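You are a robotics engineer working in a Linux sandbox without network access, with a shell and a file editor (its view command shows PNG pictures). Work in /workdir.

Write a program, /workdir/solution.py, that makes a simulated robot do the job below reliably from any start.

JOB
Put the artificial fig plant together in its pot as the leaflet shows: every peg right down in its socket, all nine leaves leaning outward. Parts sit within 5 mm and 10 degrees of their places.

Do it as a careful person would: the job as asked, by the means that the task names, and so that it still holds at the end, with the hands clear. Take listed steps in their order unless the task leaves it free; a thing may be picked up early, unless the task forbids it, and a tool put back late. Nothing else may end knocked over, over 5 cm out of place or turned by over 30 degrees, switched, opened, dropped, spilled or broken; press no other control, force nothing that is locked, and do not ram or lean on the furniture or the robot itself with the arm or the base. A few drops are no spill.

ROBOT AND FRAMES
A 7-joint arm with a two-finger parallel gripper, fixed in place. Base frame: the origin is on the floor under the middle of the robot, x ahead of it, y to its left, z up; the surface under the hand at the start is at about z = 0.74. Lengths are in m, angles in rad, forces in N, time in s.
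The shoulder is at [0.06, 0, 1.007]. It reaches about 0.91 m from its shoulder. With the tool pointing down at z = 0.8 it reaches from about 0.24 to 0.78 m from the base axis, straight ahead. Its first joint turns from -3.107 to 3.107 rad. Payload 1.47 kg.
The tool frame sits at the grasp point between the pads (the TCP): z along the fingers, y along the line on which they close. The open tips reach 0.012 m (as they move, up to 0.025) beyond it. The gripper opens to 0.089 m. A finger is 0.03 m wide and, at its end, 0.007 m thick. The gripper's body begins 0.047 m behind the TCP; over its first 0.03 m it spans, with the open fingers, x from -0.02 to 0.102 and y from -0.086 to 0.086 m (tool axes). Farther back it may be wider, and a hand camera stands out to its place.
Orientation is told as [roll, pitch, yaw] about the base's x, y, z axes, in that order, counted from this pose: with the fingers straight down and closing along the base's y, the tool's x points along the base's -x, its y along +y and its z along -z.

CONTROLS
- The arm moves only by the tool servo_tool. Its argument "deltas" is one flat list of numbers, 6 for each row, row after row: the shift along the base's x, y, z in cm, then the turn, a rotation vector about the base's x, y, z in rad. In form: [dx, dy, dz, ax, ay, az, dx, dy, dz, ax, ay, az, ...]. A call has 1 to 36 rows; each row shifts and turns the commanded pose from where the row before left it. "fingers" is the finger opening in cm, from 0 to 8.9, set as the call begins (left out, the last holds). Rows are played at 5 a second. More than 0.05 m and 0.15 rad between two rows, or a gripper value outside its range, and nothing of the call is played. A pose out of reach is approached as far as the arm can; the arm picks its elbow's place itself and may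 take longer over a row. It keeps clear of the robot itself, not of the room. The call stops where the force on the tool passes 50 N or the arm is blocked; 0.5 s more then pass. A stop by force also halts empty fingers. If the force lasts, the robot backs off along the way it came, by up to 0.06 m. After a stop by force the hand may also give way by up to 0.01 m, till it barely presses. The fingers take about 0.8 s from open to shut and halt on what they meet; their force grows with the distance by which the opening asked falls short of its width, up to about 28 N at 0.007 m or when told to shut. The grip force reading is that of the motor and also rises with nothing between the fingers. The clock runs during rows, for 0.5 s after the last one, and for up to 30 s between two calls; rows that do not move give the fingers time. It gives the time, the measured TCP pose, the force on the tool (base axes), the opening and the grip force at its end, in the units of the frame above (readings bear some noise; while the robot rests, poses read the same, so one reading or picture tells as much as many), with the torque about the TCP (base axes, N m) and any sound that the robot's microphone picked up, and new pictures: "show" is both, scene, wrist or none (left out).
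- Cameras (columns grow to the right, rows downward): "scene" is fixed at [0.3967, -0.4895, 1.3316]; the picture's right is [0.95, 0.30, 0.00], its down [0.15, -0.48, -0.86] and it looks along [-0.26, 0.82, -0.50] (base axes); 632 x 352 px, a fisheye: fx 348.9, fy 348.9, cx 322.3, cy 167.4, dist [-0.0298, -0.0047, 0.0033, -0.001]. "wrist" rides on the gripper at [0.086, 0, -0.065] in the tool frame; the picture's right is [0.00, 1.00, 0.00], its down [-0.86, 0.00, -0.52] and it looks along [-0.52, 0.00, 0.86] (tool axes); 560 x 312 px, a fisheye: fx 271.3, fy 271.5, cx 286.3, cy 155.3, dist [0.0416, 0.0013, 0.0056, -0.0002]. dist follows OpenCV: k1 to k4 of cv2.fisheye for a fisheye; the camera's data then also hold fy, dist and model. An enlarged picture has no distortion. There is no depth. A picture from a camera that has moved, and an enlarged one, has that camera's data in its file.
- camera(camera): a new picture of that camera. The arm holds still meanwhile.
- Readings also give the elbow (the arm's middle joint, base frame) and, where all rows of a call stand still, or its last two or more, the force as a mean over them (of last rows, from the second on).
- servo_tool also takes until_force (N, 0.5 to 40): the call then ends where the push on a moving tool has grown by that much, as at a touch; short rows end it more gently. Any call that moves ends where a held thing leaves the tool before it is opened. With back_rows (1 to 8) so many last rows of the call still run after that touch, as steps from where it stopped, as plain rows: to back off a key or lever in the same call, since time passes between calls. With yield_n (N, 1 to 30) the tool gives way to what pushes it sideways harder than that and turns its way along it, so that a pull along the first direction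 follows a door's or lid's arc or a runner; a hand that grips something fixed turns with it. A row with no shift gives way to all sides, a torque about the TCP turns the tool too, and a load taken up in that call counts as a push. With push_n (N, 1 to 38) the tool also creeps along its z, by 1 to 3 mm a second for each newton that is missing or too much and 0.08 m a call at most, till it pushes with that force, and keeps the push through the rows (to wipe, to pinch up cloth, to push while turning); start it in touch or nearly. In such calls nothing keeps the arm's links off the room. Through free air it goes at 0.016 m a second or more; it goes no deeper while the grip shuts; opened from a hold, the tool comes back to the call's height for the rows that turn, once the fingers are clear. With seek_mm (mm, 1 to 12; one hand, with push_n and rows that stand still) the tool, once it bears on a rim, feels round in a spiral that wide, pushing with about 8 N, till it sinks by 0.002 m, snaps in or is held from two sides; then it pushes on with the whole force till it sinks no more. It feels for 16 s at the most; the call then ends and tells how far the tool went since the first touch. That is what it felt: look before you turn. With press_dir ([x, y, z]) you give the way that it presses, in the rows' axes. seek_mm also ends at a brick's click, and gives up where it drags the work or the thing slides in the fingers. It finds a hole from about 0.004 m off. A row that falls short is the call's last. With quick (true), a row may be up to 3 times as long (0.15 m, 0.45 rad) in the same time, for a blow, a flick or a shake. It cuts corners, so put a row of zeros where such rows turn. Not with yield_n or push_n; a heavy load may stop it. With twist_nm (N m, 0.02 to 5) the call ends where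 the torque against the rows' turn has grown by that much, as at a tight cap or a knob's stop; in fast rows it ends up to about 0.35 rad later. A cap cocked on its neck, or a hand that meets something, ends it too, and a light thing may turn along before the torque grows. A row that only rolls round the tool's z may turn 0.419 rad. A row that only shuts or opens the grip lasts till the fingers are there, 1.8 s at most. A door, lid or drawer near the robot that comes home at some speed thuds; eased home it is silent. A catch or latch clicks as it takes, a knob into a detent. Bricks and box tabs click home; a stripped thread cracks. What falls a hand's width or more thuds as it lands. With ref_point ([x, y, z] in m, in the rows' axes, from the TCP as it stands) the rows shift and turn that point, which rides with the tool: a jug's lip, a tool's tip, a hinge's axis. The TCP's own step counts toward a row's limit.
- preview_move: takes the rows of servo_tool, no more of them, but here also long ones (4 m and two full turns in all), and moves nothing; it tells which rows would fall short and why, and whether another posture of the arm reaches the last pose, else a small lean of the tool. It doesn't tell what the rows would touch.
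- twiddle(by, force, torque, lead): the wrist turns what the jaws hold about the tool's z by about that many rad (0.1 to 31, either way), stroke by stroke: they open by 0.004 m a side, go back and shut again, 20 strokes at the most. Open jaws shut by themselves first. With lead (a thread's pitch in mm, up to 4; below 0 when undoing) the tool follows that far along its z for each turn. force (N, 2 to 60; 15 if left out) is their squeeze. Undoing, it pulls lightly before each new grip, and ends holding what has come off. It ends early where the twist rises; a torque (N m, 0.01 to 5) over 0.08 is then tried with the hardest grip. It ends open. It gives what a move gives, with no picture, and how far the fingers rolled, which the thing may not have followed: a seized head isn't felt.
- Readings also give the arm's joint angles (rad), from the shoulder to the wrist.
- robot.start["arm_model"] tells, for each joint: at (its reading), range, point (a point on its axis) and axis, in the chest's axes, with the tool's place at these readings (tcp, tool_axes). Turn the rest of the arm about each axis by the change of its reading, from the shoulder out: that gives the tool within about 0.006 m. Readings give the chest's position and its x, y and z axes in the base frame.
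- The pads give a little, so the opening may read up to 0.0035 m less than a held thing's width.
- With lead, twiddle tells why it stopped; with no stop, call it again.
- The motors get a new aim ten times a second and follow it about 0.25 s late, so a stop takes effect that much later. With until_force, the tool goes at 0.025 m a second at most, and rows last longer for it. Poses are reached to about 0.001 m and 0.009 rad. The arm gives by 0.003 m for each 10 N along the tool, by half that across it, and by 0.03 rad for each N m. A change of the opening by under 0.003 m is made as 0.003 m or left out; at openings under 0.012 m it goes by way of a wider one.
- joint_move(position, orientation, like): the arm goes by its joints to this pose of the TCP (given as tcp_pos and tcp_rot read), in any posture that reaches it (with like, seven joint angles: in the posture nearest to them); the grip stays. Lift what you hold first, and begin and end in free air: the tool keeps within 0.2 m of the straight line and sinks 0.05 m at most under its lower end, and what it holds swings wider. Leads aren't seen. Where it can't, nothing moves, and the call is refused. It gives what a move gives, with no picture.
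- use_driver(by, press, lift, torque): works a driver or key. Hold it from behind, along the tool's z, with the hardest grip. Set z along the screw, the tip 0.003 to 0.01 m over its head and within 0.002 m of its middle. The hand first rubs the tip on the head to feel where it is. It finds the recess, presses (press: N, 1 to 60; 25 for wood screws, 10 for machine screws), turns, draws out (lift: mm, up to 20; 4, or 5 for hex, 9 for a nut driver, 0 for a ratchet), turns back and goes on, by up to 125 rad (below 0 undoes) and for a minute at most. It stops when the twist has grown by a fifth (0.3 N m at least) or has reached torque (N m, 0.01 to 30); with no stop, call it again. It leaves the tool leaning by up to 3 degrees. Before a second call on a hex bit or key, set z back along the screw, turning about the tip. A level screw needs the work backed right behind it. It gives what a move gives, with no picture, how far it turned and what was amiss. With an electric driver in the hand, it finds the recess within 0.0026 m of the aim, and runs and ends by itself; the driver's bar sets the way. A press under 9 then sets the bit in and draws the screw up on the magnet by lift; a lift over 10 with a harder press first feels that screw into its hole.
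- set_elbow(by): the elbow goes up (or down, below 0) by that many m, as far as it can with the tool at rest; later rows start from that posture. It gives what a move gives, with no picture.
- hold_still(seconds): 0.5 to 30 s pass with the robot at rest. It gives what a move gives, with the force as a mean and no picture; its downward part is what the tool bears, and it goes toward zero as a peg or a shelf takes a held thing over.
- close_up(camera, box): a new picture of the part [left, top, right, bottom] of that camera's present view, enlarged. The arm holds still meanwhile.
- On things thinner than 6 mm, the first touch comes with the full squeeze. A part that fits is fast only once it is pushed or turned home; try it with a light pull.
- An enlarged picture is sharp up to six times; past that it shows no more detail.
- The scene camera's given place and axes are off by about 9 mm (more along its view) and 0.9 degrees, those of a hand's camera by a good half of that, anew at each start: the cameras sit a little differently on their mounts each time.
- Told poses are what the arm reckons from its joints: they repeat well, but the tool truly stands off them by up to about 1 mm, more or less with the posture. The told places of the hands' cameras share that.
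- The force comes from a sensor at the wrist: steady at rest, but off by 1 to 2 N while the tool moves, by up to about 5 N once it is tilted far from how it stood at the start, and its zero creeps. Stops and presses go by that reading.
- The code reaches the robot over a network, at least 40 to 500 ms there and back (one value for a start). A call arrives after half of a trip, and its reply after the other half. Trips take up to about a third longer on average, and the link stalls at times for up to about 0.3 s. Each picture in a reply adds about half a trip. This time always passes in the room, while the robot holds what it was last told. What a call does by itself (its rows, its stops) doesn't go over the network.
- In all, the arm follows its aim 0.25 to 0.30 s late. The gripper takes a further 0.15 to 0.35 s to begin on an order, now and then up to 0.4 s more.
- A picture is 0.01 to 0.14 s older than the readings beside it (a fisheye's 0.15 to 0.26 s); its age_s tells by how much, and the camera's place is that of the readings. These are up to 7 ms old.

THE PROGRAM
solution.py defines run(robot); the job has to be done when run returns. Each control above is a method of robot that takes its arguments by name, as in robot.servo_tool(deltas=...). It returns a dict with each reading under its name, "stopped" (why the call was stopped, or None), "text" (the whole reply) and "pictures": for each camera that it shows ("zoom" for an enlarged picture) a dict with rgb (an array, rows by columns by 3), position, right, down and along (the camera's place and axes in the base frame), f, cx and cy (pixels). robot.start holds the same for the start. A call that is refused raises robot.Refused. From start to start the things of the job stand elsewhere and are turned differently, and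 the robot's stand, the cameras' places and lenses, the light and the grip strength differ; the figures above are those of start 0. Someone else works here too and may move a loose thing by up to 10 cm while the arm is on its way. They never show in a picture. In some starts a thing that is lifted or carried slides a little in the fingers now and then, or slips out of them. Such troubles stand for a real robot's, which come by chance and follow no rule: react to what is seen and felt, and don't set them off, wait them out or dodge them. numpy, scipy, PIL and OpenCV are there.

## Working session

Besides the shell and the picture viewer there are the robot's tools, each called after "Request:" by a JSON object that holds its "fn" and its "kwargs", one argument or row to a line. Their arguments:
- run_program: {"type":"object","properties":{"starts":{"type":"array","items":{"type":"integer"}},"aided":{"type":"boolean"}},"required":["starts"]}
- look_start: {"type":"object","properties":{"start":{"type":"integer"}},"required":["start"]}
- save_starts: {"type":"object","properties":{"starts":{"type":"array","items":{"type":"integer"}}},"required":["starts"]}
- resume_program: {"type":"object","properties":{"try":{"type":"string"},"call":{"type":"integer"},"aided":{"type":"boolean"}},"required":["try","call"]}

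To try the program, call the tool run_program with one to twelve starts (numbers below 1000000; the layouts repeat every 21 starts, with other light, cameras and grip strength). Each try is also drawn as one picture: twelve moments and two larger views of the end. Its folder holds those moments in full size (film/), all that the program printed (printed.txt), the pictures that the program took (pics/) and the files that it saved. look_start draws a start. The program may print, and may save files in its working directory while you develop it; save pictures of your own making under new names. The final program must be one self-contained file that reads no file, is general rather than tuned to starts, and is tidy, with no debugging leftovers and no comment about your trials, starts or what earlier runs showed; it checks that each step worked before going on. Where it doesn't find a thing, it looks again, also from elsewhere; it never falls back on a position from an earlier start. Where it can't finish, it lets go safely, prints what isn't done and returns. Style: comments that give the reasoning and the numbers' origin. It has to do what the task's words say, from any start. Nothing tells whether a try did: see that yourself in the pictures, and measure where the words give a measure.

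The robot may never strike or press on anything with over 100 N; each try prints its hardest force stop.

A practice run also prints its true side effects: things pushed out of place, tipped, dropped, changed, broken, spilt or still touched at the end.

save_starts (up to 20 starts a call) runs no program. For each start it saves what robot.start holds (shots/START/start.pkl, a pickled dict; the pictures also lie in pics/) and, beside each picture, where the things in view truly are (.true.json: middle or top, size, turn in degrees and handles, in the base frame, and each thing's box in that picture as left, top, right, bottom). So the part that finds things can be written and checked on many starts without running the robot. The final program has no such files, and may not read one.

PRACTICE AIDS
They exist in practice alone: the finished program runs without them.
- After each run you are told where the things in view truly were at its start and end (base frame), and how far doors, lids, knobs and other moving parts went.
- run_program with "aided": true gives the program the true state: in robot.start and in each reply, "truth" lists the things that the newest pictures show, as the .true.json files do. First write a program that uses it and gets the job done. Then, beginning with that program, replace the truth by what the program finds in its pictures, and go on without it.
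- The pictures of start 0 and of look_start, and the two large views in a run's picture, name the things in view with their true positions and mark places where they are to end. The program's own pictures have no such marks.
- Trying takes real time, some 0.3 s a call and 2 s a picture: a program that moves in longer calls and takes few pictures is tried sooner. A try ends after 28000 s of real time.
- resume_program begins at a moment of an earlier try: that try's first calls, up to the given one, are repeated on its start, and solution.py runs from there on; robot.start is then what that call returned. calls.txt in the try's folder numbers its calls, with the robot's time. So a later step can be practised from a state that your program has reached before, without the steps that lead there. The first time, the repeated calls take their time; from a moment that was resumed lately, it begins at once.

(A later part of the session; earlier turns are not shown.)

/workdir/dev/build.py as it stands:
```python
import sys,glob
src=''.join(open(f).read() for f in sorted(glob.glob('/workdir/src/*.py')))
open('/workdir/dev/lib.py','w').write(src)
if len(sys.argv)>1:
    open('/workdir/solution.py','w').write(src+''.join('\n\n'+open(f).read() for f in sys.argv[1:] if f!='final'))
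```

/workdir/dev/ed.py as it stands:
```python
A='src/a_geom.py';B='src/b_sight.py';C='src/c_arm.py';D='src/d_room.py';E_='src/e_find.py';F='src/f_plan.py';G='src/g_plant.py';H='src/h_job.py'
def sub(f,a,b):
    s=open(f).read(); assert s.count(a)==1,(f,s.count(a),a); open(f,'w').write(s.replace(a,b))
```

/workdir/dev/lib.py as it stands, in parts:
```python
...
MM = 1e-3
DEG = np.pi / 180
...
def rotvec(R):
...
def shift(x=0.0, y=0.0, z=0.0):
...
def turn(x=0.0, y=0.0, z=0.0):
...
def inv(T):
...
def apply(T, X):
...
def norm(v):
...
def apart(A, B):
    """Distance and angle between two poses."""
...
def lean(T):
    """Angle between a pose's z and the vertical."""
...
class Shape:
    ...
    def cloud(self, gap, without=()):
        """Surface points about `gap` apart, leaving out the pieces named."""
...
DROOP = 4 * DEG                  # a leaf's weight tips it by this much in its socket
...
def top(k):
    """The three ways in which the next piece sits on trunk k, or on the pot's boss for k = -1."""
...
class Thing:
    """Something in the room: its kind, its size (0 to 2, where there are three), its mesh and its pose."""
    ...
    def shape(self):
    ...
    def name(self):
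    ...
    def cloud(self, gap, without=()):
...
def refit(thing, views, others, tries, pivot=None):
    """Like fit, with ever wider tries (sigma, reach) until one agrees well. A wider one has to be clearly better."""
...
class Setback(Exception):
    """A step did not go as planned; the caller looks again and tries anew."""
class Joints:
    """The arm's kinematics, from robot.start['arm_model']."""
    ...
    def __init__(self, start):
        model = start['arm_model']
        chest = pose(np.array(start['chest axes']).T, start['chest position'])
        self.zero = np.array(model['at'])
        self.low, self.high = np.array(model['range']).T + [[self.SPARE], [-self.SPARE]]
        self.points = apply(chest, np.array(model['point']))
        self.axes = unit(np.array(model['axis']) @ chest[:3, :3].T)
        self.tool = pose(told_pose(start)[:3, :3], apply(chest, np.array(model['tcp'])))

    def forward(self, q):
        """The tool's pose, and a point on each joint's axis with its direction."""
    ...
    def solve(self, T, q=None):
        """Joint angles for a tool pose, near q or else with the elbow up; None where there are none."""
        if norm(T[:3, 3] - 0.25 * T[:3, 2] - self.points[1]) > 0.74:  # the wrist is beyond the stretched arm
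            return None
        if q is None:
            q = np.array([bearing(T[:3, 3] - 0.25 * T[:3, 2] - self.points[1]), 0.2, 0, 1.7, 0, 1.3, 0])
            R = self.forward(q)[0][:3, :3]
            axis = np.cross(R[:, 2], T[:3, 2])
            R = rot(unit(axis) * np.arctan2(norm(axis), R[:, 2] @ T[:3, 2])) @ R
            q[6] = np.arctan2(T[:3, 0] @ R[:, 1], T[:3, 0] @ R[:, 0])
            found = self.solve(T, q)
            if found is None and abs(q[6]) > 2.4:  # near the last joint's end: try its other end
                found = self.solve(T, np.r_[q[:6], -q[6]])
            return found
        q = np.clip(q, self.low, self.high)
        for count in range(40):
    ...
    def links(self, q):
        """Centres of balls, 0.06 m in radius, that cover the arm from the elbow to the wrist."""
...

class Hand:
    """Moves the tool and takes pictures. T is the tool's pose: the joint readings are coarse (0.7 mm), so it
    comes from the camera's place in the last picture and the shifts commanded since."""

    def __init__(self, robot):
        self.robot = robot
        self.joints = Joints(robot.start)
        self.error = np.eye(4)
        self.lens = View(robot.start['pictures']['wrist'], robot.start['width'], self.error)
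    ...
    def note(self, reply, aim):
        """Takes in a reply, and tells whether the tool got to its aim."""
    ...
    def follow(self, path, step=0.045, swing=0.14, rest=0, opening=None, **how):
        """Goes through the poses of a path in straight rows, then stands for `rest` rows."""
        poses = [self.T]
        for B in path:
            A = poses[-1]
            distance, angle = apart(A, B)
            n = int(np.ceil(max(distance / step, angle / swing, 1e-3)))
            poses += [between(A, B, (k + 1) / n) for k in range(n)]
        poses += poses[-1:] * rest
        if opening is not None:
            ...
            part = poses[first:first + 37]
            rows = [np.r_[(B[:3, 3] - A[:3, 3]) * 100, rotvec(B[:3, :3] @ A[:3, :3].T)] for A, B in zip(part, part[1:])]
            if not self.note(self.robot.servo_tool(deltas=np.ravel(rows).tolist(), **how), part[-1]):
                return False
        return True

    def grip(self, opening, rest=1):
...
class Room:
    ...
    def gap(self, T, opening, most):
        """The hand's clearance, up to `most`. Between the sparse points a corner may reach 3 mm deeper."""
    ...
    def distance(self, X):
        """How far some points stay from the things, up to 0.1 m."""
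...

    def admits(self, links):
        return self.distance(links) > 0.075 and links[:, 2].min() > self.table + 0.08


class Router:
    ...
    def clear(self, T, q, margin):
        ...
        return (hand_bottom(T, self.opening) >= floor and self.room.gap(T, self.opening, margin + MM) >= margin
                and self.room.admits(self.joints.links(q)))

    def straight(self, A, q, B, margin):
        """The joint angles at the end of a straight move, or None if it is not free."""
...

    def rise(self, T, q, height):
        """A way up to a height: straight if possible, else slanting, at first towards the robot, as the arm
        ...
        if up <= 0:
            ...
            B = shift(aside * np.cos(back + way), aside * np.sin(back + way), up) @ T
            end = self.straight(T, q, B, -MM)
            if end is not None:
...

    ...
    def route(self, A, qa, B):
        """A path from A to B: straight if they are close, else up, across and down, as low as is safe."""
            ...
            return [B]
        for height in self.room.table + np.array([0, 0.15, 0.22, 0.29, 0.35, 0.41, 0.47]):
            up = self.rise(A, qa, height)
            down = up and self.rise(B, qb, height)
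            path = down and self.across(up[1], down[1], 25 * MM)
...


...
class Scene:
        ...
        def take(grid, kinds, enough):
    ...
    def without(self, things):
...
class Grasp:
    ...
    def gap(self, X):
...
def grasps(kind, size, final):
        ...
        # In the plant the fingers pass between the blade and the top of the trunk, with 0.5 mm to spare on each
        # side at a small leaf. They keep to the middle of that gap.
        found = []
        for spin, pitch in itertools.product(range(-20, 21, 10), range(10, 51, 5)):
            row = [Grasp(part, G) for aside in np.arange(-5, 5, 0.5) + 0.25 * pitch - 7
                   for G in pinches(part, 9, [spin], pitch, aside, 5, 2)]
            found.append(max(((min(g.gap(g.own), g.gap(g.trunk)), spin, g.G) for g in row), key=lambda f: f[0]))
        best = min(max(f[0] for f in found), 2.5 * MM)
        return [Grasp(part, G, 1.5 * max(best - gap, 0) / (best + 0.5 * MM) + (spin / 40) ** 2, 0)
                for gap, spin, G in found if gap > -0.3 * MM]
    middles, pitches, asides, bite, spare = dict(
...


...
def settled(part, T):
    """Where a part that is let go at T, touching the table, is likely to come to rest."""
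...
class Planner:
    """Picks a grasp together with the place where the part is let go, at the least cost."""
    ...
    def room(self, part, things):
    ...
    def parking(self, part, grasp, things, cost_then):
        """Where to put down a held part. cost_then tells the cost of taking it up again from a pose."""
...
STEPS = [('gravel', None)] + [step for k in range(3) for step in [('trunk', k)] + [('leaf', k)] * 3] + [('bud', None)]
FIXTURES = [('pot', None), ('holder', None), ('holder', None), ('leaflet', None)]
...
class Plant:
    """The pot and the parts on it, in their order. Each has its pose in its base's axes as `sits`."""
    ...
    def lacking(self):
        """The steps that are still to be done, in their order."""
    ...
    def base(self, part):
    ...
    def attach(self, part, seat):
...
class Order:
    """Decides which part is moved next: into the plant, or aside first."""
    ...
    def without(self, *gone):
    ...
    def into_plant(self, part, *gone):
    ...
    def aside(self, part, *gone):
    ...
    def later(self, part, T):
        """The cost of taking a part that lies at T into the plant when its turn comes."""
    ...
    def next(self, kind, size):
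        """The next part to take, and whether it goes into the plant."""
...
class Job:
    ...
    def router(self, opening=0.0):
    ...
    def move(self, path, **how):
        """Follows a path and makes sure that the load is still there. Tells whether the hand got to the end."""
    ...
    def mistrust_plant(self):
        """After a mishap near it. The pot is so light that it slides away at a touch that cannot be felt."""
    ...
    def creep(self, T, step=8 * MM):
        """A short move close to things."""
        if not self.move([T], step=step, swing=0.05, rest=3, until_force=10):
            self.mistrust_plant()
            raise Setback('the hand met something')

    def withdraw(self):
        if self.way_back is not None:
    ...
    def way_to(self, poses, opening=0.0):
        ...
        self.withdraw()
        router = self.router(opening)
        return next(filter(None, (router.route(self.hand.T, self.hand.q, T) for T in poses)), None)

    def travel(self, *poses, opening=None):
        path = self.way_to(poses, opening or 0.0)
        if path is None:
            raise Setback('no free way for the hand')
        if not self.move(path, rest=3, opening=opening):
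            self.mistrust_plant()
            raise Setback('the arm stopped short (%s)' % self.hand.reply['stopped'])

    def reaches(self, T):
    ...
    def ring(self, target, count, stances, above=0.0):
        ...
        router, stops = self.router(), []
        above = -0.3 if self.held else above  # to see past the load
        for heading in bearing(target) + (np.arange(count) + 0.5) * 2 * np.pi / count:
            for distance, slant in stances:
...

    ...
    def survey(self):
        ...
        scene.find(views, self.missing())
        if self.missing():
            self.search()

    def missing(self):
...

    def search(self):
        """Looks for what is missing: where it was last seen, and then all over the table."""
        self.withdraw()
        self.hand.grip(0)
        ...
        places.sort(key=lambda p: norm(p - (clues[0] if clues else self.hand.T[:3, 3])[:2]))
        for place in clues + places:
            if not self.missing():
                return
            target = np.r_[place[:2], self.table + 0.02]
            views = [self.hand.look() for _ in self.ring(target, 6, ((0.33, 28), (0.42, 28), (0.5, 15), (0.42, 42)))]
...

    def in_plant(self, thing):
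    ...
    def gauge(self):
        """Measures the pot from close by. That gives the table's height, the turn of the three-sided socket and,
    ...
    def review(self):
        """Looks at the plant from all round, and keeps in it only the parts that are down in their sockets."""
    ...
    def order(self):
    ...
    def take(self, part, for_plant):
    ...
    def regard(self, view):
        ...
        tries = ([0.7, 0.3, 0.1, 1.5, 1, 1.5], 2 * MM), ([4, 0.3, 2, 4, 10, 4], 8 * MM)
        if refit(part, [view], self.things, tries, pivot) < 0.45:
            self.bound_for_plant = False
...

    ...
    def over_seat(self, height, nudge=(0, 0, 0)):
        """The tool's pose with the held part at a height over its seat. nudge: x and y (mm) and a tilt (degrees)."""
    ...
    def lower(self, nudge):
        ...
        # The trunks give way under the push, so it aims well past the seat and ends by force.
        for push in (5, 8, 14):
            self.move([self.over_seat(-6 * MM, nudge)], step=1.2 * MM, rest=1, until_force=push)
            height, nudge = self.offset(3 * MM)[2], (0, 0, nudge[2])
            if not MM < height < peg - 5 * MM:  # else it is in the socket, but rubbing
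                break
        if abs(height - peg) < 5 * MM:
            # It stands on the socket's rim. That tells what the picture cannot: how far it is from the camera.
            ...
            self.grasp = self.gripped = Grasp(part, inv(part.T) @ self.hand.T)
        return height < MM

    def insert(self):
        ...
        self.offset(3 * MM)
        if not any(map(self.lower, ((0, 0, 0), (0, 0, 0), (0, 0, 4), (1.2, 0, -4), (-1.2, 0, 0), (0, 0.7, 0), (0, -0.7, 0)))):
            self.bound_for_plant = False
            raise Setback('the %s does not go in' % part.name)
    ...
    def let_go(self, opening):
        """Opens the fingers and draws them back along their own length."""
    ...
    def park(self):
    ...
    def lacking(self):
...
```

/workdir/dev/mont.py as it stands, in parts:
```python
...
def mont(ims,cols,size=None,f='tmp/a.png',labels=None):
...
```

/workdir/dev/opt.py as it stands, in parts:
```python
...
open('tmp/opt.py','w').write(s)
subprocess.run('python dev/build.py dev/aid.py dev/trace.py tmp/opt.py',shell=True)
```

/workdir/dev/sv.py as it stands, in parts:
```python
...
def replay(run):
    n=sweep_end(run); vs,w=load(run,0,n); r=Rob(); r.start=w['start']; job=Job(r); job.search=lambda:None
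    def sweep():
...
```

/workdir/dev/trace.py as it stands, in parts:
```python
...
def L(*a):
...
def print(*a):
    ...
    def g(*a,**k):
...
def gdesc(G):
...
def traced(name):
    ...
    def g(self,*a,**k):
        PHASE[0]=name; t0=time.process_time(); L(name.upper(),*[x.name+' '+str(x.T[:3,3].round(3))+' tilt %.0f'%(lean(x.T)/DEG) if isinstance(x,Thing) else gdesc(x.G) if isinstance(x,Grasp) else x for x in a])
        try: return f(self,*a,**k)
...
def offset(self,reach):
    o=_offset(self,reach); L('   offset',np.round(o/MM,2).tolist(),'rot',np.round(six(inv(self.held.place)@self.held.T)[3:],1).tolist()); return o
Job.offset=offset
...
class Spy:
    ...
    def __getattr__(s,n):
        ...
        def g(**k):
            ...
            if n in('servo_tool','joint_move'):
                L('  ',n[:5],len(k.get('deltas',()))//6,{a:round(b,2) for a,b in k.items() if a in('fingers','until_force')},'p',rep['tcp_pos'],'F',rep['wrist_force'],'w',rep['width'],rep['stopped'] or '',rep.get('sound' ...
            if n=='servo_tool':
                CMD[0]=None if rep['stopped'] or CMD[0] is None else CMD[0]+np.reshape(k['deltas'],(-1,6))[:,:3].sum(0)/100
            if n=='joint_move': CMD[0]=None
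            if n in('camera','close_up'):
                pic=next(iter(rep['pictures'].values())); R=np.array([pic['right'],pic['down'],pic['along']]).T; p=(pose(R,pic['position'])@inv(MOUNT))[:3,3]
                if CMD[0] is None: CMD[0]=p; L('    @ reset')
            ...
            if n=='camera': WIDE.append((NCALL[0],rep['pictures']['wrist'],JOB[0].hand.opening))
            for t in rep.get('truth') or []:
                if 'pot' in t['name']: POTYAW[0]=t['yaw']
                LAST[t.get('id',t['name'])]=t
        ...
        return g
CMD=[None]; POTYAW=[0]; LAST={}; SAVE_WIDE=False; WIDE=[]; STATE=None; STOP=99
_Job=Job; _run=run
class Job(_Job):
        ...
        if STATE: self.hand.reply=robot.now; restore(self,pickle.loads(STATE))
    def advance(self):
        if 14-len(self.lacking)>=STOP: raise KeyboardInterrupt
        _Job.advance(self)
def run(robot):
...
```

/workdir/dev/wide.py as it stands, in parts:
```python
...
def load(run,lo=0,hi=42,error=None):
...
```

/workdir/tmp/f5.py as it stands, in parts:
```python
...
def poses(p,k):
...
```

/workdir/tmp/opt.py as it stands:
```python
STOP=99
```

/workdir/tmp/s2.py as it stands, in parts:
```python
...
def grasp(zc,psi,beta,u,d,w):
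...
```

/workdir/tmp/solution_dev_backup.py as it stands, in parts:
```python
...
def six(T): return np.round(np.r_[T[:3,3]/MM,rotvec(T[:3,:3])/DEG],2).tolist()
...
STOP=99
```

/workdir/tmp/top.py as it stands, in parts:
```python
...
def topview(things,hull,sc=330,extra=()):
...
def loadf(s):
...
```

```bash
cd /workdir; python - <<'E'
exec(open('dev/ed.py').read())
# barred poses and preview
sub(C,'''apply(chest, np.array(model['tcp'])))
''','''apply(chest, np.array(model['tcp'])))
        self.barred = []  # tool poses that proved out of reach, mostly as the arm keeps clear of its own stand
''')
sub(C,'''        if q is None:
            q = np.array([bearing''','''        if q is None:
            if any(np.less(apart(T, barred), (0.05, 12 * DEG)).all() for barred in self.barred):
                return None
            q = np.array([bearing''')
sub(C,'''class Hand:''','''def rows(poses):
    """The servo's rows that lead from each pose to the next."""
    return np.ravel([np.r_[(B[:3, 3] - A[:3, 3]) * 100, rotvec(B[:3, :3] @ A[:3, :3].T)]
                     for A, B in zip(poses, poses[1:])]).tolist()


class Hand:''')
sub(C,'''            rows = [np.r_[(B[:3, 3] - A[:3, 3]) * 100, rotvec(B[:3, :3] @ A[:3, :3].T)] for A, B in zip(part, part[1:])]
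            if not self.note(self.robot.servo_tool(deltas=np.ravel(rows).tolist(), **how), part[-1]):
                return False
        return True
''','''            if not self.note(self.robot.servo_tool(deltas=rows(part), **how), part[-1]):
                return False
        return True

    def can_follow(self, path):
        """Asks the robot, which knows its own body, whether a path stays in reach."""
        path = path[::-1][::len(path) // 37 + 1][::-1]
        try:
            return 'fall short' not in self.robot.preview_move(deltas=rows([self.T] + path))['text']
        except self.robot.Refused:  # too long to preview
            return True
''')
sub(D,'''    def admits(self, links):
        return self.distance(links) > 0.075 and links[:, 2].min() > self.table + 0.08
''','''    def admits(self, links, slack=0.0):
        return self.distance(links) > 0.075 - slack and links[:, 2].min() > self.table + 0.08 - slack
''')
sub(D,"self.room.admits(self.joints.links(q)))","self.room.admits(self.joints.links(q), max(-margin, 0)))")
sub(D,"    def rise(self, T, q, height):","    def rise(self, T, q, height, margin=-MM):")
sub(D,"end = self.straight(T, q, B, -MM)","end = self.straight(T, q, B, margin)")
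sub(D,'''        for height in self.room.table + np.array([0, 0.15, 0.22, 0.29, 0.35, 0.41, 0.47]):
            up = self.rise(A, qa, height)
            down''','''        heights = self.room.table + np.array([0, 0.15, 0.22, 0.29, 0.35, 0.41, 0.47])
        for slack in (1, 5, 25):  # after a mishap the hand may seem to be caught, and has to get out all the same
            ups = [self.rise(A, qa, height, -slack * MM) for height in heights]
            if any(ups[4:]):
                break
        for height, up in zip(heights, ups):
            down''')
# steep leaf grasps hide the peg behind the trunk
sub(F,"range(10, 51, 5)):","range(10, 36, 5)):")
sub(F,'''They keep to the middle of that gap.
''','''They keep to the middle of that gap. Past 35 degrees the trunk hides the peg.
''')
sub(F,"+ (spin / 40) ** 2, 0)\n                for gap, spin, G in found","+ cost, 0)\n                for gap, cost, G in found")
sub(F,'''            found.append(max(((min(g.gap(g.own), g.gap(g.trunk)), spin, g.G) for g in row), key=lambda f: f[0]))
''','''            cost = (spin / 40) ** 2 + max(pitch - 25, 0) / 10
            found.append(max(((min(g.gap(g.own), g.gap(g.trunk)), cost, g.G) for g in row), key=lambda f: f[0]))
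''')
# job
sub(H,'''        if not self.move([T], step=step, swing=0.05, rest=3, until_force=10):
            self.mistrust_plant()
''','''        if not self.move([T], step=step, swing=0.05, rest=3, until_force=10):
            if not self.held:
                self.hand.joints.barred.append(T)
            self.mistrust_plant()
''')
sub(H,'''        router = self.router(opening)
        return next(filter(None, (router.route(self.hand.T, self.hand.q, T) for T in poses)), None)
''','''        hand, router = self.hand, self.router(opening)
        for T in poses:
            path = router.route(hand.T, hand.q, T)
            if path and hand.can_follow(path):
                return path
            if path:
                hand.joints.barred.append(T)
        return None
''')
sub(H,'''        if path is None:
            raise Setback('no free way for the hand')
        if not self.move(path, rest=3, opening=opening):
            self.mistrust_plant()
            raise Setback('the arm stopped short (%s)' % self.hand.reply['stopped'])
''','''        if path is None or not self.move(path, rest=3, opening=opening):
            self.hand.joints.barred.append(poses[0] if path is None else path[-1])
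            if path:
                self.mistrust_plant()
            raise Setback('the arm stopped short' if path else 'no free way for the hand')
''')
sub(H,"        above = -0.3 if self.held else above  # to see past the load\n","")
sub(H,'''        if self.missing():
            self.search()
''','''        if self.missing():
            self.search(lambda: not self.missing())
''')
sub(H,'''    def search(self):
        """Looks for what is missing: where it was last seen, and then all over the table."""
''','''    def search(self, enough):
        """Looks for what is missing: where it was last seen, and then all over the table until it has enough."""
''')
sub(H,'''        for place in clues + places:
            if not self.missing():
                return
''','''        for k, place in enumerate(clues + places):
            if not self.missing() or k >= len(clues) and enough():
                return
''')
sub(H,'''        for push in (5, 8, 14):
            self.move([self.over_seat(-6 * MM, nudge)], step=1.2 * MM, rest=1, until_force=push)
            height, nudge = self.offset(3 * MM)[2], (0, 0, nudge[2])
            if not MM < height < peg - 5 * MM:  # else it is in the socket, but rubbing
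                break
''','''        for push in (5, 8, 12):
            self.move([self.over_seat(-6 * MM, nudge)], step=1.2 * MM, rest=1, until_force=push)
            height, nudge = self.offset(3 * MM)[2], (0, 0, 0)
            if not MM < height < peg - 5 * MM:  # else it is in the socket, but rubbing
                break
''')
sub(H,"        return height < MM\n","        return height < 2 * MM  # that is as well as one picture tells it\n")
sub(H,'''        if not any(map(self.lower, ((0, 0, 0), (0, 0, 0), (0, 0, 4), (1.2, 0, -4), (-1.2, 0, 0), (0, 0.7, 0), (0, -0.7, 0)))):
''','''        tilt = 4 * (part.kind == 'leaf')  # then one edge of the peg finds the slot first
        if not any(map(self.lower, ((0, 0, 0), (0, 0, 0), (0, 0, tilt), (1.2, 0, -tilt), (-1.2, 0, 0)))):
''')
sub(H,"        if refit(part, [view], self.things, tries, pivot) < 0.45:","        if refit(part, [view], self.things, tries, pivot) < 0.6:")
s=open(H).read(); s=s[:s.index('    def advance(self):')]
s+='''    def at_hand(self):
        """Whether the thing that is needed next has been found."""
        due = self.lacking[0] if self.plant else FIXTURES[0]
        return any((t.kind, t.size) == due and not self.in_plant(t) for t in self.things)

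    def advance(self):
        """Does the next thing that is needed."""
        if self.scene is None:
            self.survey()
        elif self.held and self.bound_for_plant and not self.doubt:
            self.insert()
        elif self.held:
            self.park()
        elif self.doubt:
            self.review()
        elif self.clues or not self.at_hand():
            self.search(self.at_hand)
            if not self.at_hand():
                raise Setback('not found: ' + ', '.join(Thing(*m).name for m in self.missing()))
        elif self.plant is None:
            self.gauge()
        else:
            self.take(*self.order().next(*self.lacking[0]))

    def build(self):
        setbacks, fewest = 0, len(STEPS)
        while (self.lacking or self.doubt) and setbacks < self.PATIENCE:
            try:
                self.advance()
            except (Setback, self.hand.robot.Refused) as setback:
                print('Setback: %s.' % setback)
                setbacks += 1
                if setbacks % 5 == 0:  # what was out of reach may not be from here
                    self.hand.joints.barred.clear()
            if len(self.lacking) < fewest:
                print('The %s is in.' % self.plant.parts[-1].name)
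                setbacks, fewest = 0, len(self.lacking)
                self.hand.joints.barred.clear()

    def leave(self):
        """Puts down what is still in the hand, and lifts the hand clear of everything."""
        with contextlib.suppress(Setback):
            if self.held:
                self.park()
        with contextlib.suppress(Setback):
            self.withdraw()
            if self.held:
                drop = self.held.cloud(7 * MM)[:, 2].min() - self.table + 5 * MM
                self.move([shift(z=-drop) @ self.hand.T], step=4 * MM, rest=1, until_force=3)
                self.let_go(self.grasp.opening)
        up = self.router().rise(self.hand.T, self.hand.q, self.table + 0.4)  # the plant is 0.31 m high
        if up:
            self.hand.follow([up[0]], rest=2)


def run(robot):
    job = Job(robot)
    try:
        job.build()
    finally:
        job.leave()
    if job.lacking:
        print('Not done. Still to be put in:', ', '.join(Thing(*step).name for step in job.lacking))
    else:
        print('All parts were put in, but the last check could not be made.' if job.doubt else 'The plant is complete.')
'''
open(H,'w').write(s)
T='dev/trace.py'
sub(T,"rep['stopped'] or '',rep.get('sound') or '')","(rep['stopped'] or '')[:60],rep.get('sound') or '')\n                Q[0]=rep['joint angles']")
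sub(T,"            if n=='joint_move': CMD[0]=None\n","            if n=='joint_move': CMD[0]=None\n            if n=='preview_move' and 'every row' not in rep['text']: L('   PREVIEW',rep['text'][:200],'q',Q[0])\n")
sub(T,"CMD=[None]; POTYAW","Q=[0]; CMD=[None]; POTYAW")
sub(T,"gdesc(x.G) if isinstance(x,Grasp) else x for x in a])","gdesc(x.G) if isinstance(x,Grasp) else '' if callable(x) else x for x in a])")
sub(T,"""'rot',np.round(six(inv(self.held.place)@self.held.T)[3:],1).tolist()); return o""","""'rot',np.round(six(inv(self.held.place)@self.held.T)[3:],1).tolist(),terr(self.held)); return o
def terr(part):
    c=[np.array(t['centre']) for t in SEEN[0] if part.name.split()[-1] in t['name']]
    if not c or part.kind!='leaf': return ''
    c=min(c,key=lambda c:norm(c-part.middle)); return 'terr %s'%np.round((apply(inv(part.T),c)-part.shape.middle)/MM,1).tolist()
SEEN=[[]]""")
sub(T,"            for t in rep.get('truth') or []:\n","            if rep.get('truth'): SEEN[0]=rep['truth']\n            for t in rep.get('truth') or []:\n")
sub(T,"    def advance(self):\n        if 14-len(self.lacking)>=STOP: raise KeyboardInterrupt\n","    def advance(self):\n        if 14-len(self.lacking)>=STOP: raise KeyboardInterrupt\n")
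sub('dev/sv.py',"job.search=lambda:None","job.search=lambda e:None")
E
python dev/build.py
cat > dev/dry.py <<'E'
import sys,time,pickle,glob; sys.path.insert(0,'/workdir/dev')
sys.argv,ARG=sys.argv[:1],sys.argv[1:]; __name__='x'
exec(open('tmp/top.py').read())
SURV={int(f.split('start')[1].split('/')[0]):f for f in sorted(glob.glob('/workdir/runs/01[0-3]*/survey.pkl'))}
def desc(p):
    G=p.grasp.G; z=-G[:3,2]; y=G[:3,1]; psi=np.degrees(np.arctan2(-y[0],y[1])); zz=turn(z=-psi*DEG)[:3,:3]@z; beta=np.degrees(np.arctan2(-zz[0],zz[2]))
    return '%.1f(s%d p%d)'%(p.cost,round(psi),round(beta))
def world(s):
    things,hull,err=loadf(s); J=Joints(pickle.load(open(SURV[s],'rb'))['start']); return things,hull,Planner(J,0.74,hull[:,0]*MM)
def dry(things,P):
    plant=Plant([t for t in things if t.kind=='pot'][0]); out=[]
    try:
      for kind,size in STEPS:
        for k in range(12):
            o=Order(P,plant,things); part,go=o.next(kind,size)
            if go:
                p=o.into_plant(part); seat=inv(plant.base(part).T)@p.end
                if p.cost>3: out.append(part.name[:1]+part.kind[0].upper()+desc(p))
                part.T=p.end@turn(y=DROOP*(part.kind=='leaf')); plant.attach(part,seat); break
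            p=o.aside(part)
            E=P.parking(part,p.grasp,o.without(part),lambda E:o.later(part,E)); out.append('['+part.name[:1]+part.kind[0].upper()+(desc(p) if p.cost>5 else '')+']')
            if E is None: raise Setback('no parking')
            part.T=settled(part,E); part.parked+=1
    except Setback as e: out.append('FAIL '+str(e))
    return plant,out
if ARG:
  ims=[]
  for s in eval(ARG[0]):
    things,hull,P=world(s); t0=time.time(); plant,out=dry(things,P)
    print(s,'%.0fs'%(time.time()-t0),*out,flush=True)
    if len(ARG)>1:
        print([(t.name,t.T[:3,3].round(3),round(lean(t.T)/DEG),t.parked) for t in things if t not in plant.parts and t.kind=='leaf']); ims.append(topview(things,hull,sc=500))
  if ims: mont(ims,2,950)
E
(OMP_NUM_THREADS=1 python dev/dry.py "[21,22,23,24,25,26,27,28,29]" > tmp/o1.txt 2>&1 &  OMP_NUM_THREADS=1 python dev/dry.py "[30,31,33,34,35,36,37,38,40]" > tmp/o2.txt 2>&1; wait); cat tmp/o1.txt tmp/o2.txt
```

```text
21 7s [mL] [sL] [sL]
22 7s [sL] [mL] [sL] [sL]
23 6s [sL] [mL] [mL]
24 22s [mL] [sL] [lL] [sL] [mT] [sT] [lL] [mL]
25 7s [sL] [sL]
26 6s [sL] [sL] [mL] sL3.7(s0 p15)
27 8s [mL] [sL] [lL] [mL] sL3.4(s0 p15)
28 4s [lL] FAIL no way to take a medium leaf
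29 9s [lL] [sL] [sL]
30 20s [sL] [mL] [sL] [mL]
31 9s [sL] [mL]
33 14s [mL] [sL] [mL] FAIL no way to take a medium leaf
34 8s [lL] [sL] [sL]
35 14s [mL] [sL]
36 9s [sL] [mL] [lL]
37 16s [mL] [sL] [lL] mL3.5(s0 p30) [sL8.0(s0 p-180)] sL3.7(s0 p15)
38 8s [sL] [lL] [mL] sL3.7(s0 p15)
40 6s [lL] [mL] [mL] [mL]
```

```bash
cd /workdir; ls; wc -l src/*.py; cat dev/opt.py; cat dev/build.py
```

```text
dev
pics
runs
shots
solution.py
src
src_bak_021
start0
tmp
   407 src/a_geom.py
   219 src/b_sight.py
   198 src/c_arm.py
   112 src/d_room.py
   276 src/e_find.py
   284 src/f_plan.py
   188 src/g_plant.py
   480 src/h_job.py
  2164 total
import sys,pickle,subprocess
# usage: opt.py STOP [statefile] [python edits on d]
s='STOP=%s\n'%sys.argv[1]
if len(sys.argv)>2:
    d=pickle.load(open(sys.argv[2],'rb'))
    import os; D=os.path.dirname(sys.argv[2]); d['call']=int(sys.argv[2].split('_')[-1][:-4])
    st=pickle.load(open(D+'/start0.pkl','rb')) if os.path.exists(D+'/start0.pkl') else pickle.load(open(D+'/wide.pkl','rb'))['start']
    d['start0']={k:v for k,v in st.items() if k not in('pictures','truth','text')}
    if len(sys.argv)>3: exec(sys.argv[3])
    s+='STATE=%r\n'%pickle.dumps(d)
open('tmp/opt.py','w').write(s)
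subprocess.run('python dev/build.py dev/aid.py dev/trace.py tmp/opt.py',shell=True)
import sys,glob
src=''.join(open(f).read() for f in sorted(glob.glob('/workdir/src/*.py')))
open('/workdir/dev/lib.py','w').write(src)
if len(sys.argv)>1:
    open('/workdir/solution.py','w').write(src+''.join('\n\n'+open(f).read() for f in sys.argv[1:] if f!='final'))
```

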